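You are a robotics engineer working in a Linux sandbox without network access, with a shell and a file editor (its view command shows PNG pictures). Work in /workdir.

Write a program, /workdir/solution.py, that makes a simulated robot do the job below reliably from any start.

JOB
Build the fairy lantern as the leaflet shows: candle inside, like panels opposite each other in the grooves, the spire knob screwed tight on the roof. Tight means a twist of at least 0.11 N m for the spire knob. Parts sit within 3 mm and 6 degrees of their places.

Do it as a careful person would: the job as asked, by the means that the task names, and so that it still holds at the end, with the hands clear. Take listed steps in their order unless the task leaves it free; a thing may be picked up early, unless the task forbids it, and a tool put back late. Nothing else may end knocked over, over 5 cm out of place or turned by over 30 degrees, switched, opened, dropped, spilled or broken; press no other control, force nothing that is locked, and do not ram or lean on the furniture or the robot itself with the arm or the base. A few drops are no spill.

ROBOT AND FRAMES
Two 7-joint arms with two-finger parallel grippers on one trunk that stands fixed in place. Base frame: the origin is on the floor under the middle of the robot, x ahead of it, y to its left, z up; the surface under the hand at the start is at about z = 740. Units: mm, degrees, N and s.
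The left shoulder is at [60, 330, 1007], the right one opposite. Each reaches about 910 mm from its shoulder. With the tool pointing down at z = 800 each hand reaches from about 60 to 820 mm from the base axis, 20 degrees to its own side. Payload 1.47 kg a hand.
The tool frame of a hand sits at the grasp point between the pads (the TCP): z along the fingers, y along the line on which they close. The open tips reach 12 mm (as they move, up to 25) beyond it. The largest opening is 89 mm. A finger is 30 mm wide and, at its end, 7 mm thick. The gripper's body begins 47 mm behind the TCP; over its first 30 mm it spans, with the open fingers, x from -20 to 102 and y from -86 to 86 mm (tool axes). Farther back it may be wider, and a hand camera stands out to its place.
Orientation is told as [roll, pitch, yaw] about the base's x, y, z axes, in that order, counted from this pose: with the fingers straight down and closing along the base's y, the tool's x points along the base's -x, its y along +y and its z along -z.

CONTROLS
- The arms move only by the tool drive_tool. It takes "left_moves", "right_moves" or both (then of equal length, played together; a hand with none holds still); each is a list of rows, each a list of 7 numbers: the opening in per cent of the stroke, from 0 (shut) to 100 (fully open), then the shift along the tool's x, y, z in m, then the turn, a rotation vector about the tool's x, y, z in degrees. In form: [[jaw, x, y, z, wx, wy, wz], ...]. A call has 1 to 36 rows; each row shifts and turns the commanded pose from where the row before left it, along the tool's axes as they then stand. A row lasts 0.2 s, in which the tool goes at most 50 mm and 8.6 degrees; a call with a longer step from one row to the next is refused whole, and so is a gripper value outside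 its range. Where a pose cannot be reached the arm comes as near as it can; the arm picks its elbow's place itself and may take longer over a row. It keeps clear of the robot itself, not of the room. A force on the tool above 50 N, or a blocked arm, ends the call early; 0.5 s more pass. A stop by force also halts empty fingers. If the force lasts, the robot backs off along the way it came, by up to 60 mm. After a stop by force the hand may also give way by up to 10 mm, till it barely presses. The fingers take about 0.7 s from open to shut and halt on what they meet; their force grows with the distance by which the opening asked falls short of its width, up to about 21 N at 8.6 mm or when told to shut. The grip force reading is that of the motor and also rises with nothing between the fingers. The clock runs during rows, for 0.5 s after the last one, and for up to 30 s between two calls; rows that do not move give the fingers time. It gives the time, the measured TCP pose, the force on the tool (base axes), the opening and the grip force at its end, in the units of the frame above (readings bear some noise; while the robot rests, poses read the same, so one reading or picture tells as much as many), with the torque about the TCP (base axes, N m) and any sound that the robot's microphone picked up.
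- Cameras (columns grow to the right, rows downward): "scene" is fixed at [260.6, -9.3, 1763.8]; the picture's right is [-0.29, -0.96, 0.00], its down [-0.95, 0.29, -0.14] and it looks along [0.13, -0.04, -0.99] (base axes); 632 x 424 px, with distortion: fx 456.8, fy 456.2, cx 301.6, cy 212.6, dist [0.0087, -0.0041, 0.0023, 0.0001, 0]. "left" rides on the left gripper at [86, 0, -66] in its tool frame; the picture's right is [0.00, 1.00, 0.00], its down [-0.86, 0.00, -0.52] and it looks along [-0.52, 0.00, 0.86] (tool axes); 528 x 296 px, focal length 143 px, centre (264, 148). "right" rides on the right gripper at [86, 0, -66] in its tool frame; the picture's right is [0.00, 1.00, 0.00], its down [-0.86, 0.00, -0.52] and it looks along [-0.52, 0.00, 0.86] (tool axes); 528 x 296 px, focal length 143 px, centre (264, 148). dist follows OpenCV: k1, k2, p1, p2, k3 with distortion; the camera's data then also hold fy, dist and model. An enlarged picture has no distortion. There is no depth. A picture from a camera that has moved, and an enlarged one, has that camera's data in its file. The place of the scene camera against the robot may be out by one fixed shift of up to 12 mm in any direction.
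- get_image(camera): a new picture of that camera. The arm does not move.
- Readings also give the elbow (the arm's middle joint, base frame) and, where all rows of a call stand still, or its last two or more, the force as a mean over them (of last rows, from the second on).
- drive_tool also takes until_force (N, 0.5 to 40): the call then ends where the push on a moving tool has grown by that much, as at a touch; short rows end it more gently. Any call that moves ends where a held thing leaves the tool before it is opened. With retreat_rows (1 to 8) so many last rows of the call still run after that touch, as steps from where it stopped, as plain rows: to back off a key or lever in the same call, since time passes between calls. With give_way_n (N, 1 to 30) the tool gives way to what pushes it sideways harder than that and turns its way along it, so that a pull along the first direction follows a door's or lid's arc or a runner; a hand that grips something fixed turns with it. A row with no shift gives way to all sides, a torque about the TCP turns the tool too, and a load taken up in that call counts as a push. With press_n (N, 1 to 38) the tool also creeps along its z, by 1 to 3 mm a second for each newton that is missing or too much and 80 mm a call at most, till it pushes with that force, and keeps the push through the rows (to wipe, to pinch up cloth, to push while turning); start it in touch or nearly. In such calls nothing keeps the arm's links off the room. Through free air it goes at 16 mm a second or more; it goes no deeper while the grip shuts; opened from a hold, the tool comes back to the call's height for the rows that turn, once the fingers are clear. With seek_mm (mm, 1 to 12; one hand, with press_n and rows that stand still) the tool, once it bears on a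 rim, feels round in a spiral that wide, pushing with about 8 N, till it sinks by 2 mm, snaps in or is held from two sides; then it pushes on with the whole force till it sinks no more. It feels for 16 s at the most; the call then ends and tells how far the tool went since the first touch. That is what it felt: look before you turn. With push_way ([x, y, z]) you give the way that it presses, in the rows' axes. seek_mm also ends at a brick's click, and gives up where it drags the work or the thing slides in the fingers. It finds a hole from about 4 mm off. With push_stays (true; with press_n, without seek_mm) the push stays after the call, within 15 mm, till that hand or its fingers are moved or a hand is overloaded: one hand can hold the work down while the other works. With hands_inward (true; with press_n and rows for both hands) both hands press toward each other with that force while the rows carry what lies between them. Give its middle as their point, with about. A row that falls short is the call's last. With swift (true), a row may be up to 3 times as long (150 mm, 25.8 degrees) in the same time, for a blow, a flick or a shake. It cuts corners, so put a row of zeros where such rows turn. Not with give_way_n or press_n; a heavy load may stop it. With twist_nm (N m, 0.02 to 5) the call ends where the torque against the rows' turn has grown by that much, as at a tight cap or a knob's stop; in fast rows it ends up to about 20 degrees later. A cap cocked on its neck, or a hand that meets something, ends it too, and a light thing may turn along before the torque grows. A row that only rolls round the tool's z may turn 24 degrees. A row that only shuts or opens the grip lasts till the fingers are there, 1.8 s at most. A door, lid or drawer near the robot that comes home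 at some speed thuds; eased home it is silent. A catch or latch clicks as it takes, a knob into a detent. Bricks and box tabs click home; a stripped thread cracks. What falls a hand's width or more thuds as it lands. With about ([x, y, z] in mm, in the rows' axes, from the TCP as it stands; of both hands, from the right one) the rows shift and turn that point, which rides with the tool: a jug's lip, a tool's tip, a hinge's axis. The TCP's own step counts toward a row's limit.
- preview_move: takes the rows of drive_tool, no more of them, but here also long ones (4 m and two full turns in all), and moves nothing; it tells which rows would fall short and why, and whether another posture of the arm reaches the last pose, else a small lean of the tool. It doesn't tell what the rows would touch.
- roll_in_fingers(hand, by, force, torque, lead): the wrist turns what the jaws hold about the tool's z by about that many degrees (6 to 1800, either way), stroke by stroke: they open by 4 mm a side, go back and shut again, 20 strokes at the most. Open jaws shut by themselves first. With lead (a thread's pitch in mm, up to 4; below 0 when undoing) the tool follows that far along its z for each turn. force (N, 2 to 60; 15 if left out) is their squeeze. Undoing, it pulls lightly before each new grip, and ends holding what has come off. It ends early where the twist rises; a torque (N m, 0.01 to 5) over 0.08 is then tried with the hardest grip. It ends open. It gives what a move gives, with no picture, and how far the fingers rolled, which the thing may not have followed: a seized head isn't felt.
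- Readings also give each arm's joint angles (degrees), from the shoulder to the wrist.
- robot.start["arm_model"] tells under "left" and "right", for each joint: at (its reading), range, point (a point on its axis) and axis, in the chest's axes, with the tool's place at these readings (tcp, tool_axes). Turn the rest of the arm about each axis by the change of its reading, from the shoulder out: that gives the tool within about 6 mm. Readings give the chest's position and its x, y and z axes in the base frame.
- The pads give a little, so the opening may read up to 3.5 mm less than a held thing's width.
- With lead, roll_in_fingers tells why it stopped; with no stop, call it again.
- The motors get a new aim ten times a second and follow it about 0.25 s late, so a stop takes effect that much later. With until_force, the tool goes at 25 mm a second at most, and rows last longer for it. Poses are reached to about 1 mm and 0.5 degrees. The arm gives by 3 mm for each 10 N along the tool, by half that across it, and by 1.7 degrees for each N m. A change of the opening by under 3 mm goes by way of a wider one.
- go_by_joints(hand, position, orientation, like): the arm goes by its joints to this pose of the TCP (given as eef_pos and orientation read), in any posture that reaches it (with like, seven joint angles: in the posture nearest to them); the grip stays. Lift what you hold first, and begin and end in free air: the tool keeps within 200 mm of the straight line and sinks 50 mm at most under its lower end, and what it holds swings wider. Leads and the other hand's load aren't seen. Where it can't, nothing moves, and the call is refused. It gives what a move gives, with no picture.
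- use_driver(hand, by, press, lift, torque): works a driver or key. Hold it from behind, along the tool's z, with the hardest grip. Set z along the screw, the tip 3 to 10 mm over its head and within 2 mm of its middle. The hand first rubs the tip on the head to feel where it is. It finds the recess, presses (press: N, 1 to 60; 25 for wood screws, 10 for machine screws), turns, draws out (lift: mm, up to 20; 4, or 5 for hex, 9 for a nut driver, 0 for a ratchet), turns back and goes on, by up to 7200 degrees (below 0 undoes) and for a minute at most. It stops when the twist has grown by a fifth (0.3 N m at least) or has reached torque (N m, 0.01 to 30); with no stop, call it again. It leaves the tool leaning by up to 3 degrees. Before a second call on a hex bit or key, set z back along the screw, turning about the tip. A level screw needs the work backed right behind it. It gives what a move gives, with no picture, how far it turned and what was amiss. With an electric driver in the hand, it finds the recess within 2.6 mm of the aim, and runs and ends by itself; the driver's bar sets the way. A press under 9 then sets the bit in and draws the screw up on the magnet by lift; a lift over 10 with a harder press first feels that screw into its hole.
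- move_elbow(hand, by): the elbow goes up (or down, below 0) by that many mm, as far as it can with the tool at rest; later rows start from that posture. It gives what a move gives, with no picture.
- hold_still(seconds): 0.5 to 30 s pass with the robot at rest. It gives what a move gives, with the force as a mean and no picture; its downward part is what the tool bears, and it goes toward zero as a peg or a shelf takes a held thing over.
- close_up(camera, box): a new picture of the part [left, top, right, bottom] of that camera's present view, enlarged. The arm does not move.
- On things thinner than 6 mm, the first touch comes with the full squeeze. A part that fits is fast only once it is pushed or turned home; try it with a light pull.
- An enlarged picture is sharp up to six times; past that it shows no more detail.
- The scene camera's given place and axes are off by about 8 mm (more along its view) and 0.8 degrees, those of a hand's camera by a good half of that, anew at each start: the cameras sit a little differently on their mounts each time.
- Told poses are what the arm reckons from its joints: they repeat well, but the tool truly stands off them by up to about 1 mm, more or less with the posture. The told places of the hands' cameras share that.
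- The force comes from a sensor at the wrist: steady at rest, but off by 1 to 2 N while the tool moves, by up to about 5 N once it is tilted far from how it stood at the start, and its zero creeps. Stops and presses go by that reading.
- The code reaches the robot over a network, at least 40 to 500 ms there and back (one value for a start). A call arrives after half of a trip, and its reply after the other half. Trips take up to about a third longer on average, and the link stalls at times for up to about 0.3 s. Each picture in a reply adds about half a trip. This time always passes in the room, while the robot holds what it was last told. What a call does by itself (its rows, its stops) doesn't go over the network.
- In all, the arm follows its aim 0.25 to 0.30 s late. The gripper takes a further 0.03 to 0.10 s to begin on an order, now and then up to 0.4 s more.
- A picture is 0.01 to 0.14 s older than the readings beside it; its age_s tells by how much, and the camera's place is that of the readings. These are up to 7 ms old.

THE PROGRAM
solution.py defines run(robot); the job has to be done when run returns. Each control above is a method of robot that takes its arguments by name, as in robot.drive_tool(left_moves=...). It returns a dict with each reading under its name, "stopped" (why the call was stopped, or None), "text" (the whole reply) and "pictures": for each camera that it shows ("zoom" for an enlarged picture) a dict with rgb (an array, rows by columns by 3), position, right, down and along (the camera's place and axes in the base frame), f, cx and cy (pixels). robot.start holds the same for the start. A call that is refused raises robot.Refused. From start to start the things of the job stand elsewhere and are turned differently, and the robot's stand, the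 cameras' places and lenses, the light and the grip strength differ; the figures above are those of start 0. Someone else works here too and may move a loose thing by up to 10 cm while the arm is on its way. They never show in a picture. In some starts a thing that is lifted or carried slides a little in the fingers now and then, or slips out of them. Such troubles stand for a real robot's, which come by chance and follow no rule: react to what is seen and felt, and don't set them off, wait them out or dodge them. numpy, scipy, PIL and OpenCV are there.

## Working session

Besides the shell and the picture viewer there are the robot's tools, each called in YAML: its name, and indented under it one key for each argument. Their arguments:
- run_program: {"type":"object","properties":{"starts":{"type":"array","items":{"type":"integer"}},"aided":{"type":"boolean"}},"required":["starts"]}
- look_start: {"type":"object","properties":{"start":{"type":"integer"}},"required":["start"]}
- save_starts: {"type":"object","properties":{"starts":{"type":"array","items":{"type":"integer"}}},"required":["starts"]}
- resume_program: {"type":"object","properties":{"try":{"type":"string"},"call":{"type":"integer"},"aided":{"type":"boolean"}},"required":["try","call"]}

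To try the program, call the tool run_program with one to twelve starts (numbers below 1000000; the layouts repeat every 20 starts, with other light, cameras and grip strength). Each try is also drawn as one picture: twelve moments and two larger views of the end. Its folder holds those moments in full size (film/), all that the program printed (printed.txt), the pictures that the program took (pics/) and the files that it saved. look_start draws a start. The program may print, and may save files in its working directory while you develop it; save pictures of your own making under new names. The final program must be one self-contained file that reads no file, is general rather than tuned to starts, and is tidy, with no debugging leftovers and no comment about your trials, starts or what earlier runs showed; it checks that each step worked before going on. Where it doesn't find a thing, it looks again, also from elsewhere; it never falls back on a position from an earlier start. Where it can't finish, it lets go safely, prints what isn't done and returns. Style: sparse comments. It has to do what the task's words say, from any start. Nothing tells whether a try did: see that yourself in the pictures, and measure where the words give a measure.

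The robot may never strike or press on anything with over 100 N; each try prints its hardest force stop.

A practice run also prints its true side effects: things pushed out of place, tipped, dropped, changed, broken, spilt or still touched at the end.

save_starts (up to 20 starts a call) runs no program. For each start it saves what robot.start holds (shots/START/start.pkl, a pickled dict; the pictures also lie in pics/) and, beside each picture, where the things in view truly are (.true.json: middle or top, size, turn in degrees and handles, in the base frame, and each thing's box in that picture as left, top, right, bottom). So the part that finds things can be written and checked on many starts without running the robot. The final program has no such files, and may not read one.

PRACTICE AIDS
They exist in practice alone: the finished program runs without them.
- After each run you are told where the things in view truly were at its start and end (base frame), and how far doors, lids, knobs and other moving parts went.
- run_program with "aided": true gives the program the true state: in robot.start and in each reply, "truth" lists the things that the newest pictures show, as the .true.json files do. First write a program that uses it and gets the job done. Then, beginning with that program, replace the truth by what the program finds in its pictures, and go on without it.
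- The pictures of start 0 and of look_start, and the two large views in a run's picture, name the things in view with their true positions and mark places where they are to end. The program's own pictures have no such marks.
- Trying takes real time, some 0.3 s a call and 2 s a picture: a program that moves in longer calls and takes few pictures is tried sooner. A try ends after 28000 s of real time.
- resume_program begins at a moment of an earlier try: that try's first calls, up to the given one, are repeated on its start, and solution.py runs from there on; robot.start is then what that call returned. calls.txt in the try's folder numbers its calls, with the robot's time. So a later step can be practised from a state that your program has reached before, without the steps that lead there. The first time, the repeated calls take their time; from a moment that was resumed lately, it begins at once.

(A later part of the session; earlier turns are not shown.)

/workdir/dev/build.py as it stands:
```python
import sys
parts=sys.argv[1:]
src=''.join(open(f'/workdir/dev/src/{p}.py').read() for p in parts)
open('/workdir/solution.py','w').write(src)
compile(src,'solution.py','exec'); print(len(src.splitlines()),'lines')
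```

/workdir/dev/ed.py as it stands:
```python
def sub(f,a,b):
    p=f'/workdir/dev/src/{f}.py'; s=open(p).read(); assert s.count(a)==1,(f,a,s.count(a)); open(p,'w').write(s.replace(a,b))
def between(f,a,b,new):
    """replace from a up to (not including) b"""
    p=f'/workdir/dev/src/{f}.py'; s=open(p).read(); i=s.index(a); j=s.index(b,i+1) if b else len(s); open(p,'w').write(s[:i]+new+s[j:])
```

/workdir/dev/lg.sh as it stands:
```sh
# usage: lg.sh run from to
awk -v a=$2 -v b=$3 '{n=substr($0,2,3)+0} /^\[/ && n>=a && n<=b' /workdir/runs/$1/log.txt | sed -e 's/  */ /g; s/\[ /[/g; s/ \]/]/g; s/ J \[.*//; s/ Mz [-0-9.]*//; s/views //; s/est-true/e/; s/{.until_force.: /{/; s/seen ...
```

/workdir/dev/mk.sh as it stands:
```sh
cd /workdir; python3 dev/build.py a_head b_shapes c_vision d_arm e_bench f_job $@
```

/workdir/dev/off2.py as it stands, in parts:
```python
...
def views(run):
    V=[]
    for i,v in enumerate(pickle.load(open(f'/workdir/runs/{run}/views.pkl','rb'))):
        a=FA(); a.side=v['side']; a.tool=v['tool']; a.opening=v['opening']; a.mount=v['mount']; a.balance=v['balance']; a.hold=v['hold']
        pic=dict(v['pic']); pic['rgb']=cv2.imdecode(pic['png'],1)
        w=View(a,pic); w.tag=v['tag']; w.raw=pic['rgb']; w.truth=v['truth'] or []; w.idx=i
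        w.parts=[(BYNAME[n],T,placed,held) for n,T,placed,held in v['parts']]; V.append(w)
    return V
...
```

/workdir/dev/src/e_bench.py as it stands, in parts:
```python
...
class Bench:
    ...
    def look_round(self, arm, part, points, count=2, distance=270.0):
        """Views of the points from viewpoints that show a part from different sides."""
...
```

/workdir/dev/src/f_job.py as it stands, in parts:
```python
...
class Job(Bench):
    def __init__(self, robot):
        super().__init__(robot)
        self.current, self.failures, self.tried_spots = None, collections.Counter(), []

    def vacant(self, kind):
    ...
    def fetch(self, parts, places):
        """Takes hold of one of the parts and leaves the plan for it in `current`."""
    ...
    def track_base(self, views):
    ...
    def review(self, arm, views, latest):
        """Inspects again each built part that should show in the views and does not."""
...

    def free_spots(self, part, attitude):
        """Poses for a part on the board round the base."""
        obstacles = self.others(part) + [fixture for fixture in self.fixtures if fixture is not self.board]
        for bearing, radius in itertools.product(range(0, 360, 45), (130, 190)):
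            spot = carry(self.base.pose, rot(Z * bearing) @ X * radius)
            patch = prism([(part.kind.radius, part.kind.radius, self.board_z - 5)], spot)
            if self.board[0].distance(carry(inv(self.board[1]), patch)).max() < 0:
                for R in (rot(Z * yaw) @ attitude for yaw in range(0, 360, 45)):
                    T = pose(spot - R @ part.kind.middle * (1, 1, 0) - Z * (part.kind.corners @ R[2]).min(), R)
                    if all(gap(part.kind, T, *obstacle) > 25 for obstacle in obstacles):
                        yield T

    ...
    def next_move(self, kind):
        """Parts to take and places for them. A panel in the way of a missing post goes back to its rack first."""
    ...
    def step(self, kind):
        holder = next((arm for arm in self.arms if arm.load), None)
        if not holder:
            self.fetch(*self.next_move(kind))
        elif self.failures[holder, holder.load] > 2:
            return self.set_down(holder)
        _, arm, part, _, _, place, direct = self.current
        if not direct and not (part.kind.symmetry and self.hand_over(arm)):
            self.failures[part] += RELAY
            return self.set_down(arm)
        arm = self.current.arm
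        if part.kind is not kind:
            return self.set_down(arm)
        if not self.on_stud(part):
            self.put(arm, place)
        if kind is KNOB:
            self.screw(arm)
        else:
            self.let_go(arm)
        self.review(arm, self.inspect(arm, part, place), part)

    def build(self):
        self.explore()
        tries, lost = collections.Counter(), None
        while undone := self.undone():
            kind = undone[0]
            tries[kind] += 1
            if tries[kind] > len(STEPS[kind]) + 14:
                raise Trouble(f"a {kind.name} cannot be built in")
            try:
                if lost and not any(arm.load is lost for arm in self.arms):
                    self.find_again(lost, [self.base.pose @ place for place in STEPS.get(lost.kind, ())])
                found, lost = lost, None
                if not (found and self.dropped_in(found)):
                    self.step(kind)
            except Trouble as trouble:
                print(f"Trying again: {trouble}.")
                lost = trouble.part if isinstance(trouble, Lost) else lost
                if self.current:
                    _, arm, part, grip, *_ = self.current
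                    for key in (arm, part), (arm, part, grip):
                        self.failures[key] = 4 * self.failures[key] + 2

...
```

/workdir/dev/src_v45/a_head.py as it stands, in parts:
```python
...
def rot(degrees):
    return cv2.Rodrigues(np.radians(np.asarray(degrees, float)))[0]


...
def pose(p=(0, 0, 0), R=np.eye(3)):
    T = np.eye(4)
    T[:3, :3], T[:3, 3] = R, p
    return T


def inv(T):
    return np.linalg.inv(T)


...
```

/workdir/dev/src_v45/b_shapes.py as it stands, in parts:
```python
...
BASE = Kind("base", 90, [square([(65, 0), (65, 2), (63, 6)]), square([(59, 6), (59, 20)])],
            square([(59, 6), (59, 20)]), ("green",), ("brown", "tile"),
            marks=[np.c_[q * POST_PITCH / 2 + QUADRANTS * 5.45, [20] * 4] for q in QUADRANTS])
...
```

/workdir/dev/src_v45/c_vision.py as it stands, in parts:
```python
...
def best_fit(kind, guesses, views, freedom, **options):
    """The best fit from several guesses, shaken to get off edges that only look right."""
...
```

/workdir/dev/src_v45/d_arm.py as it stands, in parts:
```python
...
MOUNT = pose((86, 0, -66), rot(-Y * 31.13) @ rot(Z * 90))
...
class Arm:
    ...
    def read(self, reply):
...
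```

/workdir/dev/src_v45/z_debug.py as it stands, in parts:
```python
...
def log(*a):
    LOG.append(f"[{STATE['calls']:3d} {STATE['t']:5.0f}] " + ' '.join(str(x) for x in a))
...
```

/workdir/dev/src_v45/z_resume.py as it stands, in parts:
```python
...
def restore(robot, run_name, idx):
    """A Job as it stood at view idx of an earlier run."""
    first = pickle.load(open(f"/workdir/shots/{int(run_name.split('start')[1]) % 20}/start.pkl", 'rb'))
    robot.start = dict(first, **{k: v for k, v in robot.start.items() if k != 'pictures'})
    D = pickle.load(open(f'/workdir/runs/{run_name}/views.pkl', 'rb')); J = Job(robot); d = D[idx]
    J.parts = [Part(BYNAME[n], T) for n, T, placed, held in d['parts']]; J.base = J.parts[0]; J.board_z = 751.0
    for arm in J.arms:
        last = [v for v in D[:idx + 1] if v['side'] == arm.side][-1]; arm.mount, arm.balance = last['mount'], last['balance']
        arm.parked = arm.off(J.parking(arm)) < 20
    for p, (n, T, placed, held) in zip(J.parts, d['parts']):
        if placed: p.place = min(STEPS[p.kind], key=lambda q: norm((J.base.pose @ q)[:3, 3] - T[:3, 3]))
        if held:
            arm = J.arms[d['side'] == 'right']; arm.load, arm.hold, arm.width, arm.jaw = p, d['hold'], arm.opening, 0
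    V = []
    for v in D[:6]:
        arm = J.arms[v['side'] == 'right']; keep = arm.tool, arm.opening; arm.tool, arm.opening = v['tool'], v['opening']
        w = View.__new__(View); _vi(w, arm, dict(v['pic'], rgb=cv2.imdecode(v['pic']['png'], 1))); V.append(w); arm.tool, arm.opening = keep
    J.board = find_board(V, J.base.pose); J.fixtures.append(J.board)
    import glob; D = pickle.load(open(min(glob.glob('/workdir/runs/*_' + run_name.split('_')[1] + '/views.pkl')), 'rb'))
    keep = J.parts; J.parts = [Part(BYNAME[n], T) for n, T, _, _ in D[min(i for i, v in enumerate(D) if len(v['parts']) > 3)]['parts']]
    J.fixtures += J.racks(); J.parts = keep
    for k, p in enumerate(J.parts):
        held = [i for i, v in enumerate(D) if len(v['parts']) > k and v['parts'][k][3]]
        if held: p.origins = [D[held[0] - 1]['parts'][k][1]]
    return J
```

resume_program:
  try: "046_start1128"
  call: 224

```text
start 1128: the program ran to its end; ended at 1157 s after 259 calls; force stops 0; side effects: none; picture: runs/050_start1128/film.png
truly, at the start (base frame, mm): electric candle middle [558.0, 73.0, 777.0], turned 99.0 degrees; grooved post middle [330.0, 195.0, 813.0], turned -90.0 degrees; grooved post middle [400.0, 195.0, 813.0], turned -90.0 degrees; grooved post middle [470.0, 195.0, 813.0], turned -90.0 degrees; grooved post middle [540.0, 195.0, 813.0], turned -90.0 degrees; moon panel middle [327.0, 297.0, 803.0], turned -90.0 degrees; star panel middle [397.0, 297.0, 803.0], turned -90.0 degrees; moon panel middle [537.0, 297.0, 803.0], turned -90.0 degrees; star panel middle [467.0, 297.0, 803.0], turned -90.0 degrees; lantern roof middle [348.0, -236.0, 785.0], turned 152.0 degrees; spire knob middle [576.0, -51.0, 770.0], turned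 95.0 degrees; lantern base middle [445.0, 35.0, 761.0], turned -90.0 degrees; lantern project board middle [435.0, 35.0, 754.0], turned -90.0 degrees; purple t-shirt middle [625.0, 544.0, 775.0], its own corners (two of the hem, then the upper outer ends) [[668.0, 544.0, 745.0], [625.0, 560.0, 745.0], [576.0, 624.0, 745.0], [636.0, 438.0, 747.0]], the middle of its top edge [575.0, 519.0, 745.0], 20% lying open; shirt basket middle [620.0, 540.0, 765.0], turned -90.0 degrees; lantern leaflet middle [714.0, -61.0, 873.0], turned -88.0 degrees
truly, at the end (base frame, mm): electric candle middle [446.0, 35.0, 791.0], turned -111.0 degrees; grooved post middle [402.0, 78.0, 821.0], turned 0.0 degrees; grooved post middle [488.0, 78.0, 821.0], turned -90.0 degrees; grooved post middle [402.0, -8.0, 821.0], turned 0.0 degrees; grooved post middle [488.0, -8.0, 821.0], turned 90.0 degrees; moon panel middle [488.0, 35.0, 820.0], turned -89.0 degrees; star panel middle [446.0, -7.0, 820.0], turned 0.0 degrees; moon panel middle [403.0, 36.0, 820.0], turned 90.0 degrees; star panel middle [452.0, -155.0, 753.0], turned -10.0 degrees; lantern roof middle [348.0, -236.0, 785.0], turned 152.0 degrees; spire knob middle [576.0, -51.0, 770.0], turned 96.0 degrees; green t-shirt middle [615.0, -474.0, 775.0], its own corners (two of the hem, then the upper outer ends) [[572.0, -474.0, 745.0], [615.0, -490.0, 745.0], [664.0, -554.0, 745.0], [604.0, -368.0, 747.0]], the middle of its top edge [665.0, -449.0, 745.0], 20% lying open; shirt basket middle [620.0, -470.0, 765.0], turned -90.0 degrees; purple t-shirt middle [625.0, 544.0, 775.0], its own corners (two of the hem, then the upper outer ends) [[668.0, 544.0, 745.0], [625.0, 560.0, 745.0], [576.0, 624.0, 745.0], [636.0, 438.0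, 747.0]], the middle of its top edge [575.0, 519.0, 745.0], 20% lying open; shirt basket middle [620.0, 540.0, 765.0], turned -90.0 degrees
Trying again: a star panel slipped out of the fingers.
Trying again: a star panel does not go into its place.
Trying again: a star panel does not go into its place.
Trying again: a star panel was not gripped well.
Trying again: a star panel lay where no hand could take it.
Trying again: a star panel lay where no hand could take it.
Trying again: a star panel lay where no hand could take it.
Trying again: a star panel lay where no hand could take it.
Trying again: a star panel lay where no hand could take it.
Trying again: a star panel lay where no hand could take it.
Trying again: a star panel lay where no hand could take it.
Trying again: a star panel lay where no hand could take it.
Trying again: a star panel lay where no hand could take it.
Trying again: a star panel was not gripped well.
Stopped a star panel cannot be built in
t 1157 calls 259 cpu 263
```

```bash
cd /workdir; sh dev/lg.sh 050_start1128 0 260 170 | grep -v "fit base" | awk '!/track_load|drive 30/ || NR<30 || (NR%4==0)' | head -120
```

```text
[0 0] plan moon cost 22.3 left at [488.6 34.8 820.6] pitch 0 w 3 -> [42.5 0 20] 
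[4 467] fit moon [0, 1] sc 0.85 [89 86] moved [-0 -0.3 1.2 -0.4 -0.1 -0] [488.6 34.5 821.9] lean 0.4 yaw 0.1 
[4 467] plan moon cost 22.3 left at [488.6 34.5 821.9] pitch 0 w 3 -> [42.5 0 20] 
[6 471] fit moon [0, 1, 2] sc 0.87 [89 86 88] moved [0 -0.1 -0.1 -0.1 0 0] [488.6 34.4 821.7] lean 0.5 yaw 0.1 
[9 477] seize left tcp [487.9 35.3 854.3] yaw 90 tip [-0.7 0] w 3.0 F [0.4 0 0.1]
[12 482] track_load slid 24.0 [488.6 35.6 948.1] lean 0.2 yaw -0.2 
[14 483] track_load slid 0.0 [488.7 35.6 944] lean 0.3 yaw -0.2 
[16 491] drive 30 {6.0} STOPPED left tcp [488.5 35.2 883] yaw 90 tip [-0.3 -0.2] w 3.0 F [0.5 -0.5 -0.2]
[18 495] track_load slid 3.0 [487.9 35.9 942.1] lean 0.7 yaw 0.3 
[20 503] drive 30 {6.0} STOPPED left tcp [488.7 35.6 883.2] yaw 91 tip [-0.9 -0.1] w 3.0 F [0.1 -0.2 0.1]
[20 503] put dz 3.0 left tcp [488.7 35.6 883.2] yaw 91 tip [-0.9 -0.1] w 3.0 F [0.1 -0.2 0.1]
[26 513] fit moon [6, 7] sc 0.84 [83 87] moved [0.4 0 0 -0 -0.3 0.5] [488.8 35.3 820.4] lean 0.4 yaw 0.8 
[26 513] fit moon [6, 7] sc 0.84 [82 88] moved [0.4 0.7 1 -0.5 -0.4 0.6] [488.8 35.9 821.4] lean 0.7 yaw 0.9 
[26 513] inspect ok 
[26 513] plan star cost 12.2 left at [467.1 297.4 803.8] pitch 0 w 3 -> [0 -42.5 20] 
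[30 523] fit star [8, 9] sc 0.83 [85 86] moved [-0 0.5 -0.7 0.6 -1.8 -0.1] [467.1 297.8 803.1] lean 4.6 yaw -0.1 
[30 523] plan star cost 13.8 left at [467.1 297.8 803.1] pitch 0 w 3 -> [0 -42.5 20] 
[32 527] fit star [8, 9, 10] sc 0.85 [85 86 87] moved [0 -0 -0 0 -0.1 0] [467.1 297.8 803.1] lean 4.7 yaw -0.0 
[35 533] seize left tcp [465.2 297.5 835.2] yaw 90 tip [-0.1 -4.6] w 3.0 F [0.4 0.1 -0.4]
[37 537] STOP drive_tool stopped in row 8 (left hand): the held thing left the tool; the commanded pose is now the measured one
[37 537] TROUBLE in cross : a star slipped out of the fingers
[43 547] find_again [434.1 297.4 799.6] lean 51.5 yaw -179.4 cpu 23.6
[43 547] plan star cost 119.2 left at [434.1 297.4 799.6] pitch -65 w 75 relay -> [0 42.5 20] 
[48 579] fit star [14, 15] sc 0.85 [85 88] moved [1.3 0 -0.4 -0 -0.1 -0.6] [433.6 297.3 798.4] lean 51.4 yaw 179.6 
[48 579] plan star cost 119.7 left at [433.6 297.3 798.4] pitch -65 w 75 relay -> [0 42.5 20] 
[50 583] fit star [14, 15, 16] sc 0.86 [85 87 86] moved [-0.3 0.2 -0 -0 -0.2 0.2] [433.8 297.2 798.6] lean 51.2 yaw 179.9 
[53 589] seize left tcp [452.1 297.3 792.6] yaw 180 tip [0.4 13.7] w 74.5 F [0.6 -0.2 0.2]
[59 604] fit star [17, 18] sc 0.75 [86 68] moved [-5.1 -5.2 6.4 -0.3 0.4 0.1] [441.6 38.5 974.1] lean 32.7 yaw -120.0 
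[62 610] seize right tcp [432 21.7 999.9] yaw 150 tip [28.3 -15.6] w 3.0 F [-1.2 -2 0.7]
[65 615] hand_over done 
[72 626] track_load slid 0.0 [445.8 77.7 944] lean 0.1 yaw -89.7 
[80 635] track_load slid 0.0 [448.1 82.4 944.9] lean 0.3 yaw -89.7 
[88 645] track_load slid -0.0 [448.6 82.9 945.2] lean 0.1 yaw -90.2 
[95 655] TROUBLE in put : a star does not go into its place
[103 664] track_load slid -0.0 [448.9 82.3 945.2] lean 0.3 yaw -90.0 
[111 674] track_load slid 0.0 [449.3 81 946.2] lean 0.5 yaw -90.4 
[119 684] track_load slid -0.0 [450 82.1 945.4] lean 0.4 yaw -89.9 
[122 689] TROUBLE in put : a star does not go into its place
[124 697] drive 10 {4} STOPPED right tcp [447.6 -173.4 807.1] yaw -180 tip [51 0.5] w 3.0 F [-0.3 -0.3 1.5]
[126 700] plan star cost 14.3 left at [397 297.2 803.4] pitch 0 w 3 -> [0 -42.5 20] 
[131 711] fit star [33, 34] sc 0.84 [86 86] moved [-1.6 0.1 -0.4 0.7 -4 -0.1] [395.4 297.3 802.9] lean 6.7 yaw -0.1 
[131 711] plan star cost 20.8 left at [395.4 297.3 802.9] pitch 0 w 3 -> [0 -42.5 20] 
[135 717] fit star [33, 34, 35] sc 0.85 [86 86 86] moved [0.1 -0 -0.1 -0.1 -0.2 0.1] [395.5 297.2 802.8] lean 6.9 yaw 0.0 
[138 723] seize left tcp [391.8 297.5 835.4] yaw 90 tip [0.2 -7.1] w 3.0 F [1.7 -0.1 -0.4]
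[145 740] put dz -0.2 left tcp [446.1 -7.3 853.2] yaw 180 tip [-0 -0.1] w 3.0 F [0.4 0.3 0.2]
[151 749] fit star [38, 39] sc 0.80 [83 82] moved [-0.2 -0.1 -0 0.1 -0.4 -0] [446.6 -7.8 821] lean 0.4 yaw 90.1 
[151 749] fit star [38, 39] sc 0.81 [84 83] moved [-0.3 -0.1 -0.2 0.2 -0.4 -0.1] [446.7 -7.9 820.8] lean 0.4 yaw 90.1 
[151 749] inspect ok 
[151 749] plan star cost 76.9 right at [447.7 -150.7 788.9] pitch 15 w 3 -> [0 42.5 20] 
[157 765] fit star [40, 41] sc 0.51 [62 39] moved [25.6 0.4 -19.1 10.3 26.8 -1.9] [448.1 -151.9 757] lean 78.2 yaw -87.8 
[157 765] plan star cost 130.6 left at [448.1 -151.9 757] pitch 90 w 75 relay -> [0 42.5 20] 
[163 777] fit star [40, 41, 42] sc 0.38 [44 36 34] moved [2.1 0 2.5 -0.3 3.6 0.4] [447.7 -154.8 755.4] lean 81.8 yaw -79.9 
[165 782] drive 14 {4} STOPPED left tcp [447.4 -151.1 768.5] yaw 80 tip [-8.7 -1.5] w 88.9 F [0.5 0.1 0.6]
[169 788] TROUBLE in seize : a star was not gripped well
[179 806] find_again [448.9 -156.9 744.8] lean 89.7 yaw -117.2 cpu 17.6
[179 806] TROUBLE in fetch : a star lay where no hand could take it
[186 838] find_again [449.2 -157.1 743.9] lean 89.3 yaw -90.6 cpu 18.0
[186 838] TROUBLE in fetch : a star lay where no hand could take it
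[193 871] find_again [449 -156.7 743.8] lean 89.7 yaw -61.1 cpu 18.0
[193 871] TROUBLE in fetch : a star lay where no hand could take it
[200 904] find_again [449 -156.9 744] lean 90.1 yaw 13.9 cpu 17.4
[200 904] TROUBLE in fetch : a star lay where no hand could take it
[207 936] find_again [449.1 -156.9 744.4] lean 90.0 yaw -10.4 cpu 18.2
[207 936] TROUBLE in fetch : a star lay where no hand could take it
[214 968] find_again [449.1 -156.9 744.5] lean 89.8 yaw -31.5 cpu 17.5
[214 968] TROUBLE in fetch : a star lay where no hand could take it
[221 1001] find_again [448.9 -157.1 744] lean 90.0 yaw -4.2 cpu 18.0
[221 1001] TROUBLE in fetch : a star lay where no hand could take it
[228 1034] find_again [449.2 -156.7 744.5] lean 90.2 yaw 33.1 cpu 22.2
[228 1034] TROUBLE in fetch : a star lay where no hand could take it
[235 1072] find_again [449.1 -156.8 744] lean 89.7 yaw -57.9 cpu 19.0
[235 1072] TROUBLE in fetch : a star lay where no hand could take it
[242 1106] find_again [449.1 -156.9 744.7] lean 91.1 yaw 74.3 cpu 17.5
[242 1106] plan star cost 139.6 right at [449.1 -156.9 744.7] pitch 90 w 75 relay -> [0 42.5 20] 
[246 1130] fit star [73, 74] sc 0.69 [46 91] moved [-8.7 -2.1 0.2 -0 -1.2 -0.1] [447 -156.9 753.4] lean 89.8 yaw -82.6 
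[246 1130] plan star cost 118.7 right at [447 -156.9 753.4] pitch 90 w 75 relay -> [0 42.5 20] 
[250 1140] fit star [73, 74, 75] sc 0.59 [46 90 45] moved [-0.1 -0 0.4 -0.1 0.8 0.1] [446.9 -157.3 753.5] lean 90.7 yaw 69.4 
[252 1145] drive 14 {4} STOPPED right tcp [450.8 -136.5 764.5] yaw 80 tip [0.4 -0.2] w 86.3 F [-0.3 -0.5 3.3]
[256 1151] TROUBLE in seize : a star was not gripped well
```

View /workdir/runs/050_start1128/film.png

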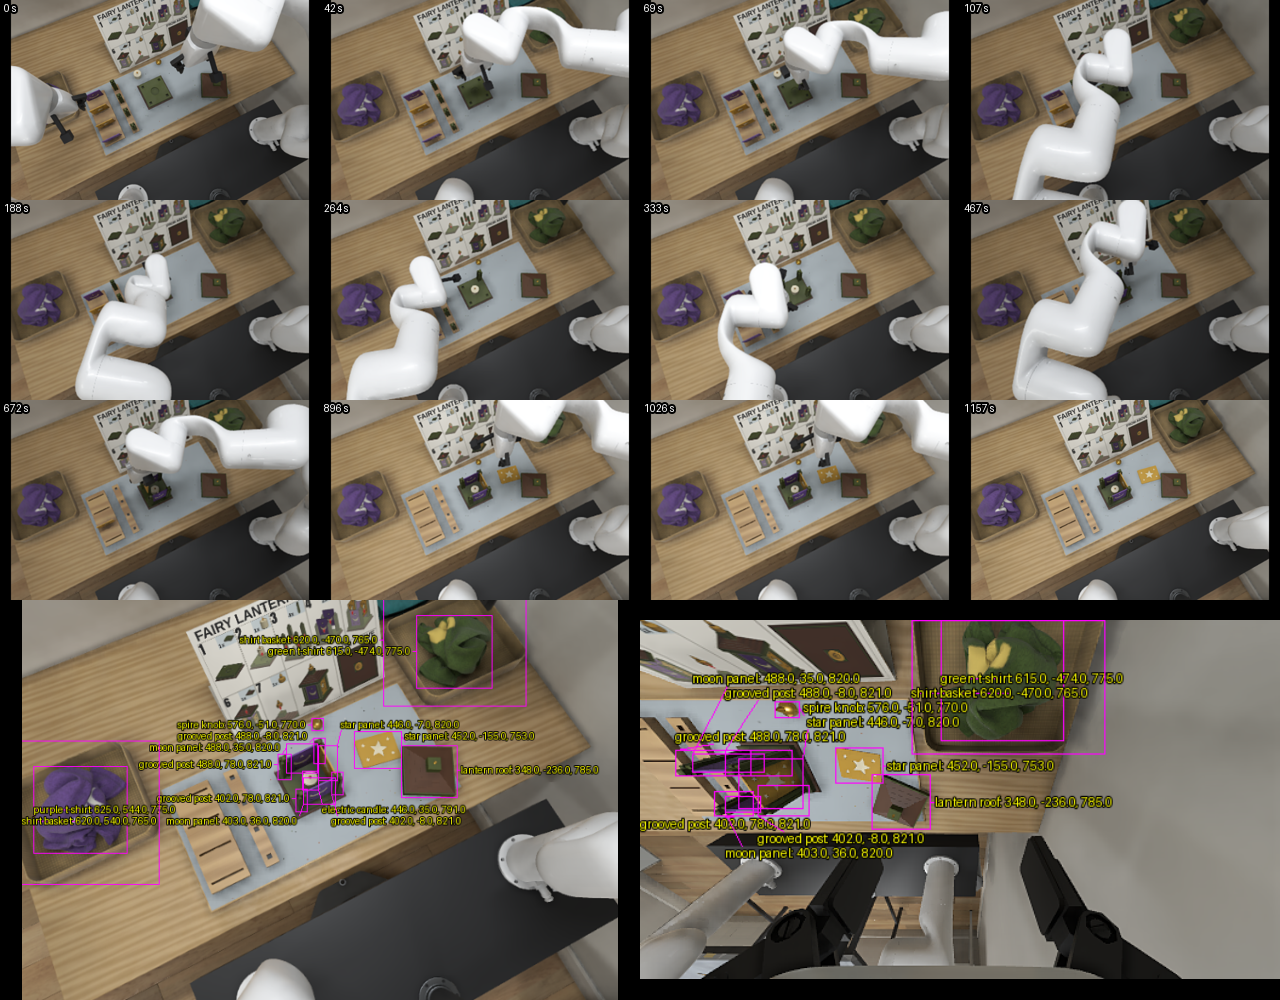

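```bash
cd /workdir; grep -h -B3 "calibrate" runs/046_start1128/log.txt | cut -c1-200; sh dev/lg.sh 050_start1128 65 96 170 | head -30; grep -h "\] calibrate" runs/04[126]*/log.txt | cut -c13-120 | head -70
```

```text
[ 19    33]    fit base views [3] sc 0.35 [35] seen 608 moved [-4.1  0.4 -1.5  0.5 -1.  -6.4] [ 646.2 -507.7  759.5] lean 1.1 yaw 63.6 
[ 40    70]    fit base views [6, 7, 8, 9, 10, 11, 12, 13] sc 0.88 [87 88 88 88 88 87 87 88] seen 5450 moved [-4.2  4.1 -4.5 -0.  -0.   0.1] [445.4  35.1 760.7] lean 0.0 yaw 0.0 
[ 40    70]    fit base views [6, 7, 8, 9, 10, 11, 12, 13] sc 0.88 [87 88 88 88 88 87 87 88] seen 5450 moved [-0.  -0.  -0.1 -0.  -0.   0. ] [445.4  35.1 760.9] lean 0.0 yaw 0.0 
[ 40    70] calibrate right [ 5.2 -0.7  4.3] [-0.6  0.  -0.2] bal [1.0700000524520874, 1.0, 0.9700000286102295] 
[ 64   109]    fit base views [14, 15, 16, 17, 18, 19, 20, 21] sc 0.87 [86 88 88 88 83 86 85 89] seen 5343 moved [ 0.4 -0.  -0.2  0.  -0.   0. ] [445.8  35.  760.8] lean 0.0 yaw 0.1 
[ 64   109]    fit base views [14, 15, 16, 17, 18, 19, 20, 21] sc 0.87 [86 88 88 88 83 86 85 89] seen 5343 moved [-0.  0. -0.  0. -0.  0.] [445.8  35.  761. ] lean 0.0 yaw 0.1 
[ 64   109] calibrate left [0.8 2.8 3.4] [-0.2  0.3 -0.3] bal [1.090000033378601, 1.0, 0.9599999785423279] 
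[65 615] hand_over done 
[70 624] track_load slid -0.0 [445.5 77.3 972.5] lean 0.1 yaw -89.7 
[72 626] track_load slid 0.0 [445.8 77.7 944] lean 0.1 yaw -89.7 
[72 626] fit base [20] sc 0.68 [69] moved [2.8 4.7 0.8 -0 -0 -0.3] [448.8 39.7 761.8] lean 0.0 yaw -0.1 
[74 628] drive 30 {6.0} STOPPED right tcp [448.4 82.9 967.7] yaw 180 tip [0 0.3] w 3.0 F [0.2 0 -0.2]
[76 630] track_load slid -3.0 [448.2 82.7 948.7] lean 0.1 yaw -90.2 
[76 630] fit base [21] sc 0.68 [68] moved [-0.2 -0.2 0.7 -0 -0 0.2] [448.5 39.6 761.7] lean 0.0 yaw 0.1 
[78 634] drive 30 {6.0} STOPPED right tcp [447.5 82.8 958.4] yaw -180 tip [0.4 -0.3] w 3.0 F [0 0.1 1.3]
[80 635] track_load slid 0.0 [448.1 82.4 944.9] lean 0.3 yaw -89.7 
[80 635] fit base [22] sc 0.69 [70] moved [0.2 0.3 0.8 -0 -0 -0.2] [448.8 39.9 761.8] lean 0.0 yaw -0.1 
[82 638] drive 30 {6.0} STOPPED right tcp [448.9 81.7 967.4] yaw 180 tip [0.3 -0] w 3.0 F [0.1 0 0.1]
[84 640] track_load slid -0.0 [448.3 81.1 945.9] lean 0.1 yaw -90.2 
[84 640] fit base [23] sc 0.70 [71] moved [-0.1 -0.2 0.8 -0 -0 -0] [448.7 39.6 761.8] lean 0.0 yaw -0.2 
[86 643] drive 30 {6.0} STOPPED right tcp [448.1 83.3 957.8] yaw 180 tip [-0.1 0.2] w 3.0 F [0.1 0.2 1]
[88 645] track_load slid -0.0 [448.6 82.9 945.2] lean 0.1 yaw -90.2 
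[88 645] fit base [24] sc 0.69 [69] moved [0.3 0.1 0.7 -0 -0 0] [449 39.7 761.7] lean 0.0 yaw -0.1 
[90 648] drive 30 {6.0} STOPPED right tcp [450.7 82.7 957.8] yaw 180 tip [0.3 -0.3] w 3.0 F [0.1 0 1.3]
[92 650] track_load slid 0.0 [450.9 81.8 944.6] lean 0.1 yaw -90.1 
[92 650] fit base [25] sc 0.69 [69] moved [-0.1 -0.2 0.9 -0 -0 -0.1] [448.9 39.5 761.9] lean 0.0 yaw -0.2 
[94 653] drive 30 {6.0} STOPPED right tcp [448.3 81.8 967.6] yaw 180 tip [0.2 -0] w 3.0 F [0.1 0.1 1]
[95 655] TROUBLE in put : a star does not go into its place
calibrate right [-1.6 -0.6  2. ] [-0.2  0.2  0.1] bal [1.0800000429153442, 1.0, 0.9700000286102295] 
calibrate left [ 0.9 -3.4  5.4] [-0.   0.5  0.2] bal [1.059999942779541, 1.0, 0.9700000286102295] 
calibrate right [1.5 2.  5.6] [-0.  -0.2 -0.4] bal [1.0700000524520874, 1.0, 0.9599999785423279] 
calibrate left [ 0.6  1.  -6.4] [-0.2 -0.2 -0.1] bal [1.0499999523162842, 1.0, 0.9800000190734863] 
calibrate right [-2.   1.4  3.5] [-0.1  0.2 -0.2] bal [1.0399999618530273, 1.0, 0.9599999785423279] 
calibrate left [-4.   0.5  1.1] [ 0.  -0.2 -0.5] bal [1.059999942779541, 1.0, 1.0] 
calibrate right [-2.2  2.7 -1.9] [-0.3  0.4  0.1] bal [1.0399999618530273, 1.0, 0.9800000190734863] 
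calibrate left [-2.4 -2.4  2. ] [-0.   0.  -0.6] bal [1.0299999713897705, 1.0, 0.9800000190734863] 
calibrate right [-3.1 -1.5  3.9] [ 0.  -0.3  0. ] bal [1.0399999618530273, 1.0, 0.9800000190734863] 
calibrate left [-2.2 -2.  -2.5] [-0.1  0.  -0.4] bal [1.059999942779541, 1.0, 0.9599999785423279] 
calibrate right [3.  0.2 2. ] [0.2 0.2 0.1] bal [1.090000033378601, 1.0, 0.9700000286102295] 
calibrate left [-4.9 -2.8 -5.4] [0.4 0.1 0.3] bal [1.0199999809265137, 1.0, 1.0099999904632568] 
calibrate right [ -1.3   0.3 -11.2] [-0.4 -0.2  0.2] bal [1.0499999523162842, 1.0, 0.9599999785423279] 
calibrate left [-3.3  0.4 -3.9] [ 0.1 -0.4 -0.3] bal [1.0800000429153442, 1.0, 0.9399999976158142] 
calibrate right [ 2.1  1.3 11.9] [-0.3  0.2 -0.2] bal [1.0299999713897705, 1.0, 0.9800000190734863] 
calibrate left [3.2 1.5 2.5] [-0.1  0.1  0.1] bal [1.0399999618530273, 1.0, 0.9700000286102295] 
calibrate right [ 3.4 -2.   2. ] [0.4 0.1 0.2] bal [1.0399999618530273, 1.0, 1.0] 
calibrate left [ -0.1  -1.5 -12.3] [ 0.1 -0.7 -0.4] bal [1.0299999713897705, 1.0, 1.0] 
calibrate right [-0.5  3.3  3.4] [0.3 0.1 0.1] bal [1.0199999809265137, 1.0, 1.0] 
calibrate left [-0.2  0.8  5.4] [-0.4  0.3  0. ] bal [1.0199999809265137, 1.0, 1.0] 
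calibrate right [1.5 2.  1.5] [0.5 0.7 0.1] bal [0.9900000095367432, 1.0, 0.9900000095367432] 
calibrate left [-3.9 -4.5 -7.2] [-0.1 -0.3  0.1] bal [1.059999942779541, 1.0, 0.949999988079071] 
calibrate right [ 5.8 -0.3  3. ] [0.2 0.  0.1] bal [1.0700000524520874, 1.0, 0.9800000190734863] 
calibrate left [-2.6 -1.3 12.3] [-0.3  0.1 -0. ] bal [1.0099999904632568, 1.0, 1.0] 
calibrate right [2.6 0.2 7.5] [-0.5  0.1 -0.1] bal [1.0199999809265137, 1.0, 1.0299999713897705] 
calibrate left [ 0.2 -0.3  5. ] [-0.1  0.2  0.4] bal [1.0, 1.0, 1.0399999618530273] 
calibrate right [0.8 0.8 5.6] [-0.5  0.3  0.4] bal [1.0, 1.0, 1.0099999904632568] 
calibrate left [-1.9  0.2  8. ] [ 0.1 -0.6  0.3] bal [1.0199999809265137, 1.0, 0.9900000095367432] 
calibrate right [-4.5 -1.4 -2.1] [ 0.2  0.2 -0.1] bal [1.0299999713897705, 1.0, 0.9599999785423279] 
calibrate left [-5.6 -1.3 11.2] [-0.3  0.1  0.3] bal [1.0, 1.0, 1.0199999809265137] 
calibrate right [ 1.3 -4.9 -4.8] [-0.2  0.  -0.1] bal [1.0299999713897705, 1.0, 0.9900000095367432] 
calibrate left [2.6 1.2 2.8] [ 0.3 -0.2 -0.1] bal [1.0700000524520874, 1.0, 0.9599999785423279] 
calibrate right [ 1.2  3.9 -5.3] [ 0.3 -0.1 -0. ] bal [1.0499999523162842, 1.0, 0.9700000286102295] 
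calibrate left [-7.4 -1.9 -0.2] [-0.1 -0.1  0.2] bal [1.0399999618530273, 1.0, 0.949999988079071] 
calibrate right [-1.1 -2.8 -0.5] [ 0.3 -0.2  0. ] bal [1.059999942779541, 1.0, 0.9599999785423279] 
calibrate left [-0.9  0.9  5.6] [-0.1 -0.   0.2] bal [1.0499999523162842, 1.0, 0.9599999785423279] 
calibrate right [ 0.5  2.2 -7.1] [ 0.  -0.3 -0.1] bal [1.0399999618530273, 1.0, 1.0] 
calibrate left [-0.7 -2.5  2.6] [ 0.  -0.4  0.4] bal [1.0199999809265137, 1.0, 1.0099999904632568] 
calibrate right [ 2.7 -2.7  7.4] [ 0.  -0.  -0.3] bal [1.0700000524520874, 1.0, 0.9599999785423279] 
calibrate left [-0.1 -2.6  6.6] [-0.  -0.3 -0. ] bal [1.0299999713897705, 1.0, 0.9800000190734863] 
calibrate right [-0.2 -3.1 -1.5] [-0.6  0.4  0.1] bal [1.0499999523162842, 1.0, 0.9599999785423279] 
calibrate left [-1.5 -0.4 10.9] [0.2 0.2 0.3] bal [1.190000057220459, 1.0, 0.8899999856948853] 
calibrate right [-5.  -1.6  4.5] [ 0.3 -0.3 -0.6] bal [1.0199999809265137, 1.0, 1.0099999904632568] 
calibrate left [-1.5 -3.6 10.2] [-0.6 -0.1  0.1] bal [1.0199999809265137, 1.0, 0.9900000095367432] 
calibrate right [ 3.4  4.3 -0.6] [-0.2  0.1  0.1] bal [1.1399999856948853, 1.0, 0.9300000071525574] 
calibrate left [ 3.1  0.1 -1.3] [ 0.  -0.1 -0. ] bal [1.0700000524520874, 1.0, 0.9700000286102295] 
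calibrate right [2.5 5.  4.4] [-0.   0.2 -0.2] bal [1.0399999618530273, 1.0, 0.9900000095367432] 
calibrate left [-1.1 -2.9 -5.9] [ 0.1  0.2 -0.1] bal [1.0, 1.0, 1.0199999809265137] 
calibrate right [ 2.   0.7 -8.2] [-0.2 -0.4 -0.2] bal [1.0199999809265137, 1.0, 0.9800000190734863] 
calibrate left [  5.5  -6.  -10.9] [0.  0.2 0.1] bal [1.0499999523162842, 1.0, 0.9599999785423279] 
calibrate right [ 4.9 -1.1 -0.4] [-0.3  0.2  0.2] bal [1.0199999809265137, 1.0, 0.9700000286102295] 
calibrate left [ 0.9  1.8 -1.9] [-0.1 -0.2  0.1] bal [1.0, 1.0, 1.0099999904632568] 
calibrate right [ 1.6 -4.5 -1.6] [ 0.3 -0.1  0.2] bal [1.0399999618530273, 1.0, 0.9700000286102295] 
calibrate left [ 1.1 -0.3  1.9] [-0.6 -0.4  0.4] bal [1.0399999618530273, 1.0, 0.9800000190734863] 
calibrate right [ 0.4 -0.3  0.2] [-0.2  0.3 -0. ] bal [1.0299999713897705, 1.0, 0.9900000095367432] 
calibrate left [-4.   2.6  1. ] [-0.5  0.5  0.2] bal [1.0199999809265137, 1.0, 1.0] 
calibrate right [ 5.2 -0.7  4.3] [-0.6  0.  -0.2] bal [1.0700000524520874, 1.0, 0.9700000286102295] 
calibrate left [0.8 2.8 3.4] [-0.2  0.3 -0.3] bal [1.090000033378601, 1.0, 0.9599999785423279] 
calibrate right [ 2.6 -2.8  1.7] [ 0.4  0.2 -0.2] bal [1.0399999618530273, 1.0, 0.9800000190734863] 
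calibrate left [ 4.8 -7.3  2.4] [ 0.3  0.2 -0.4] bal [1.0700000524520874, 1.0, 0.9700000286102295] 
calibrate right [-1.8 -2.9 -6.2] [-0.4 -0.2 -0.1] bal [1.0199999809265137, 1.0, 0.9599999785423279] 
calibrate left [ 2.6 -0.9 -5.4] [ 0.1 -0.2  0.6] bal [1.0499999523162842, 1.0, 0.9599999785423279] 
calibrate right [ 1.4 -1.8  7.1] [ 0.2 -0.2 -0. ] bal [1.0399999618530273, 1.0, 0.9800000190734863] 
calibrate left [ -2.4  -3.6 -11.4] [-0.2 -0.1  0.3] bal [1.0499999523162842, 1.0, 0.9700000286102295] 
```

```bash
cd /workdir; cat > /tmp/e.py <<'E'
exec(open('dev/ed.py').read())
sub('z_resume', '''arm.mount, arm.balance = last['mount'], last['balance']
''', '''arm.mount, arm.balance = last['mount'], last['balance']
        import glob, re; text = open(min(glob.glob('/workdir/runs/*_' + run_name.split('_')[1] + '/log.txt'))).read()
        a, b, c = [np.array(s.replace(',', ' ').split(), float) for s in re.findall(r'calibrate ' + arm.side + r' \\[(.*?)\\] \\[(.*?)\\] bal \\[(.*?)\\]', text)[-1]]
        if np.allclose(arm.mount, MOUNT): arm.mount, arm.balance = MOUNT @ pose(a, rot(b)), c
''')
E
python3 /tmp/e.py; sh dev/mk.sh z_debug z_resume z_cont; echo "046_start1128 64" > dev/cont.txt
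```

```text
1801 lines
```

resume_program:
  try: "046_start1128"
  call: 224

```text
start 1128: the program ran to its end; ended at 873 s after 159 calls; force stops 0; side effects: none; picture: runs/051_start1128/film.png
truly, at the start (base frame, mm): electric candle middle [558.0, 73.0, 777.0], turned 99.0 degrees; grooved post middle [330.0, 195.0, 813.0], turned -90.0 degrees; grooved post middle [400.0, 195.0, 813.0], turned -90.0 degrees; grooved post middle [470.0, 195.0, 813.0], turned -90.0 degrees; grooved post middle [540.0, 195.0, 813.0], turned -90.0 degrees; moon panel middle [327.0, 297.0, 803.0], turned -90.0 degrees; star panel middle [397.0, 297.0, 803.0], turned -90.0 degrees; moon panel middle [537.0, 297.0, 803.0], turned -90.0 degrees; star panel middle [467.0, 297.0, 803.0], turned -90.0 degrees; lantern roof middle [348.0, -236.0, 785.0], turned 152.0 degrees; spire knob middle [576.0, -51.0, 770.0], turned 95.0 degrees; lantern base middle [445.0, 35.0, 761.0], turned -90.0 degrees; lantern project board middle [435.0, 35.0, 754.0], turned -90.0 degrees; purple t-shirt middle [625.0, 544.0, 775.0], its own corners (two of the hem, then the upper outer ends) [[668.0, 544.0, 745.0], [625.0, 560.0, 745.0], [576.0, 624.0, 745.0], [636.0, 438.0, 747.0]], the middle of its top edge [575.0, 519.0, 745.0], 20% lying open; shirt basket middle [620.0, 540.0, 765.0], turned -90.0 degrees; lantern leaflet middle [714.0, -61.0, 873.0], turned -88.0 degrees
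truly, at the end (base frame, mm): electric candle middle [446.0, 35.0, 791.0], turned -111.0 degrees; grooved post middle [403.0, 78.0, 821.0], turned 0.0 degrees; grooved post middle [489.0, 78.0, 821.0], turned -92.0 degrees; grooved post middle [402.0, -8.0, 821.0], turned -2.0 degrees; grooved post middle [488.0, -8.0, 821.0], turned 90.0 degrees; moon panel middle [488.0, 34.0, 820.0], turned -92.0 degrees; star panel middle [446.0, 78.0, 820.0], turned -1.0 degrees; moon panel middle [402.0, 36.0, 820.0], turned 89.0 degrees; star panel middle [445.0, -8.0, 820.0], turned -2.0 degrees; lantern roof middle [445.0, 35.0, 905.0], turned 88.0 degrees; spire knob middle [445.0, 35.0, 950.0], turned -4.0 degrees; green t-shirt middle [615.0, -474.0, 775.0], its own corners (two of the hem, then the upper outer ends) [[572.0, -474.0, 745.0], [615.0, -490.0, 745.0], [664.0, -554.0, 745.0], [604.0, -368.0, 747.0]], the middle of its top edge [665.0, -449.0, 745.0], 20% lying open; shirt basket middle [620.0, -470.0, 765.0], turned -90.0 degrees; purple t-shirt middle [625.0, 544.0, 775.0], its own corners (two of the hem, then the upper outer ends) [[668.0, 544.0, 745.0], [625.0, 560.0, 745.0], [576.0, 624.0, 745.0], [636.0, 438.0, 747.0]], the middle of its top edge [575.0, 519.0, 745.0], 20% lying open; shirt basket middle [620.0, 540.0, 765.0], turned -90.0 degrees
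The lantern is built.
t 873 calls 159 cpu 28
```

```bash
cd /workdir; sh dev/lg.sh 051_start1128 0 62 170 | grep -v "fit base"; for d in runs/046_*; do echo -n "$(basename $d) "; grep ' twist ' $d/log.txt | tail -1 | awk '{print $(NF>0?0:0)}' | sed 's/.*twist \([-0-9.]*\).*/\1/'; done | tr '\n' ' '
```

```text
[0 0] plan star cost 12.2 left at [467.1 297.4 803.8] pitch 0 w 3 -> [0 -42.5 20] 
[4 469] fit star [0, 1] sc 0.83 [85 85] moved [0.2 0.1 -0.5 0.5 -1.4 0] [467.3 297.5 803.3] lean 4.2 yaw 0.0 
[4 469] plan star cost 13.4 left at [467.3 297.5 803.3] pitch 0 w 3 -> [0 -42.5 20] 
[6 474] fit star [0, 1, 2] sc 0.85 [85 85 86] moved [-0 0 -0.1 0 -0 -0] [467.2 297.5 803.2] lean 4.2 yaw 0.0 
[9 479] seize left tcp [465.2 297.1 835.3] yaw 90 tip [-0.1 -4.1] w 3.0 F [1.7 -0.1 0]
[12 486] track_load slid -0.0 [446.3 -7.6 972.5] lean 0.0 yaw 89.9 
[14 488] track_load slid -0.0 [447 -7.3 945] lean 0.0 yaw 89.9 
[16 497] drive 30 {6.0} STOPPED left tcp [447.1 -8.1 852.2] yaw 180 tip [-0.1 -0.2] w 3.0 F [0 0 0.5]
[16 497] put dz -0.5 left tcp [447.1 -8.1 852.2] yaw 180 tip [-0.1 -0.2] w 3.0 F [0 0 0.5]
[22 505] fit star [5, 6] sc 0.69 [83 61] moved [-0.7 -0.1 -0 0.1 -0.1 0] [446.8 -8.2 821] lean 0.1 yaw 90.2 
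[22 505] fit star [5, 6] sc 0.77 [77 81] moved [-1.7 -0.1 -0.4 0.3 1 -0.1] [446.8 -9.2 820.7] lean 1.1 yaw 90.0 
[22 505] inspect ok 
[22 505] plan star cost 13.5 left at [397 297.2 803.4] pitch 0 w 3 -> [0 42.5 20] 
[27 518] fit star [7, 8] sc 0.85 [87 87] moved [0.5 -0 0.1 0.6 -1.8 -0.1] [397.5 297.2 803.5] lean 4.4 yaw -0.0 
[27 518] plan star cost 16.1 left at [397.5 297.2 803.5] pitch 0 w 3 -> [0 42.5 20] 
[31 525] fit star [7, 8, 9] sc 0.86 [87 86 86] moved [-0.1 0.1 -0.4 -0 -0.2 -0.1] [397.4 297.3 803.1] lean 4.6 yaw -0.1 
[34 531] seize left tcp [394.7 296.9 835.6] yaw 90 tip [0.1 -4.5] w 3.0 F [0.8 -0.2 -0.4]
[37 537] track_load slid -0.0 [447 77.3 972.9] lean 0.3 yaw 89.9 
[39 539] track_load slid -0.0 [446.9 77.4 944.5] lean 0.2 yaw 89.9 
[41 547] drive 30 {6.0} STOPPED left tcp [447.2 77.3 852.9] yaw -180 tip [0 -0.2] w 3.0 F [0.4 -0.1 0.1]
[41 547] put dz -0.4 left tcp [447.2 77.3 852.9] yaw -180 tip [0 -0.2] w 3.0 F [0.4 -0.1 0.1]
[47 556] fit star [12, 13] sc 0.81 [83 83] moved [-0.1 -0 0 0.1 -0.2 -0.1] [446.4 77.3 820.9] lean 0.2 yaw 90.1 
[47 556] fit star [12, 13] sc 0.82 [83 84] moved [-0.1 -0.3 0.3 0.2 -0.2 -0.1] [446.7 77.3 821.2] lean 0.3 yaw 90.1 
[47 556] inspect ok 
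[47 556] plan roof cost 9.4 right at [347.9 -236 784.4] pitch -15 w 30 -> [0 0 120] 
[52 571] fit roof [14, 15] sc 0.84 [87 83] moved [0.1 -0.3 0.4 0 -0.3 -0.1] [348.3 -236 784.9] lean 0.1 yaw 62.2 
[52 571] plan roof cost 8.4 right at [348.3 -236 784.9] pitch -15 w 30 -> [0 0 120] 
[54 576] fit roof [14, 15, 16] sc 0.85 [87 83 87] moved [-0.1 0 0 0.1 0 -0] [348.2 -236.1 784.9] lean 0.1 yaw 62.2 
[57 582] seize right tcp [350.8 -231.6 818.6] yaw -118 tip [-13 6.7] w 30.0 F [-0.5 1 4.9]
[60 589] track_load slid 0.0 [445.8 35.2 929.9] lean 0.3 yaw 0.5 
[62 592] drive 6 {6.0} STOPPED right tcp [450.4 35.7 938.4] yaw -180 tip [0.1 14.5] w 30.0 F [0.5 0 0.3]
[62 592] put dz -0.4 right tcp [450.4 35.7 938.4] yaw -180 tip [0.1 14.5] w 30.0 F [0.5 0 0.3]
046_start1120 0.20 046_start1121 0.30 046_start1122 0.23 046_start1123 0.33 046_start1124 0.23 046_start1125 0.24 046_start1126 0.33 046_start1127 0.33 046_start1128 046_start1129 0.32 046_start1133 0.23 046_start1139 0.28 
```

```bash
cd /workdir; cat > /tmp/a.py <<'E'
exec(open('dev/off2.py').read())
import sys
run=sys.argv[1]
V=views(run); out=[]
for v in V:
    if v.tag!='put' or not any(h for k,T,pl,h in v.parts): continue
    sc=[]
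    base=v.parts[0][1]
    for i,(k,T,pl,h) in enumerate(v.parts):
        if pl:
            others=[(k2,T2) for j,(k2,T2,_,_) in enumerate(v.parts) if j!=i]
            z=(inv(base)@T)[2,3]
            f=best_fit(k,[T],[v],(0.7,0.7,0.4,1,1,1),others=others,sunk=max(0,BASE.height-z))
            if f.seen>100: sc.append((round(f.score,2),k.name[:4]))
    if sc and min(sc)[0]<0.45: out.append(f"{v.idx}:{min(sc)[1]} {min(sc)[0]}")
print(run,' | '.join(out))
E
nproc; ls -d runs/046_* runs/042_start101[3-6] | xargs -n1 basename | OMP_NUM_THREADS=1 xargs -P 4 -n1 python3 /tmp/a.py
```

```text
2
042_start1013 62:post 0.42 | 81:post 0.3
042_start1016 72:post 0.44
042_start1015 55:post 0.44 | 61:post 0.41
042_start1014 55:post 0.44
046_start1120 61:post 0.39
046_start1121 55:post 0.43 | 61:post 0.44
046_start1123 55:post 0.43
046_start1122 61:post 0.28 | 62:post 0.4
046_start1124 
046_start1125 62:post 0.4 | 68:post 0.44 | 74:post 0.44
046_start1126 
046_start1127 67:post 0.4
046_start1129 61:post 0.43 | 67:post 0.36
046_start1133 61:post 0.44 | 67:post 0.44
046_start1139 62:post 0.44 | 74:post 0.44
046_start1128 67:post 0.39 | 69:post 0.4 | 76:moon 0.44 | 77:moon 0.41 | 78:post 0.35 | 88:post 0.32 | 89:moon 0.06 | 90:post 0.35 | 91:moon 0.06 | 92:moon 0.06 | 93:moon 0.05 | 94:moon 0.06 | 95:moon 0.03 | 96:moon 0.07 | 97:moon 0.03 | 98:moon 0.08 | 107:moon 0.04 | 128:post 0.1 | 139:post 0.09 | 164:post 0.25 | 206:post 0.3 | 208:post 0.38 | 209:post 0.44 | 210:post 0.31 | 211:post 0.27 | 215:post 0.32 | 219:post 0.31 | 220:post 0.32
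```

```bash
cd /workdir; cat > /tmp/e.py <<'E'
exec(open('dev/ed.py').read())
sub('f_job', '''        self.current, self.failures, self.tried_spots = None, collections.Counter(), []
''', '''        self.current, self.failures, self.tried_spots, self.in_doubt = None, collections.Counter(), [], False
''')
sub('f_job', '''    def free_spots(self, part, attitude):''', '''    def look_over(self):
        """Sees that what has been built still stands after a trouble."""
        arm, built = min(self.arms, key=lambda arm: arm.parked), [part for part in self.parts if part.place is not None]
        if built:
            views = self.look_round(arm, built[-1], np.vstack([part.corners for part in (self.base, *built)]))
            self.track_base(views)
            self.review(arm, views, self.base)
        self.in_doubt = False

    def free_spots(self, part, attitude):''')
sub('f_job', '''        if not holder:
            self.fetch(*self.next_move(kind))''', '''        if not holder:
            if self.in_doubt:
                self.look_over()
            self.fetch(*self.next_move(kind))''')
sub('f_job', '''                lost = trouble.part if isinstance(trouble, Lost) else lost
''', '''                lost, self.in_doubt = trouble.part if isinstance(trouble, Lost) else lost, True
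''')
E
python3 /tmp/e.py; grep -n "NUMBERS =" dev/src/e_bench.py; awk 'length>120' dev/src/[a-f]*.py
```

```text
9:NUMBERS = {ROOF: 1, POST: 4, MOON: 2, STAR: 2, KNOB: 1, CANDLE: 1}
```

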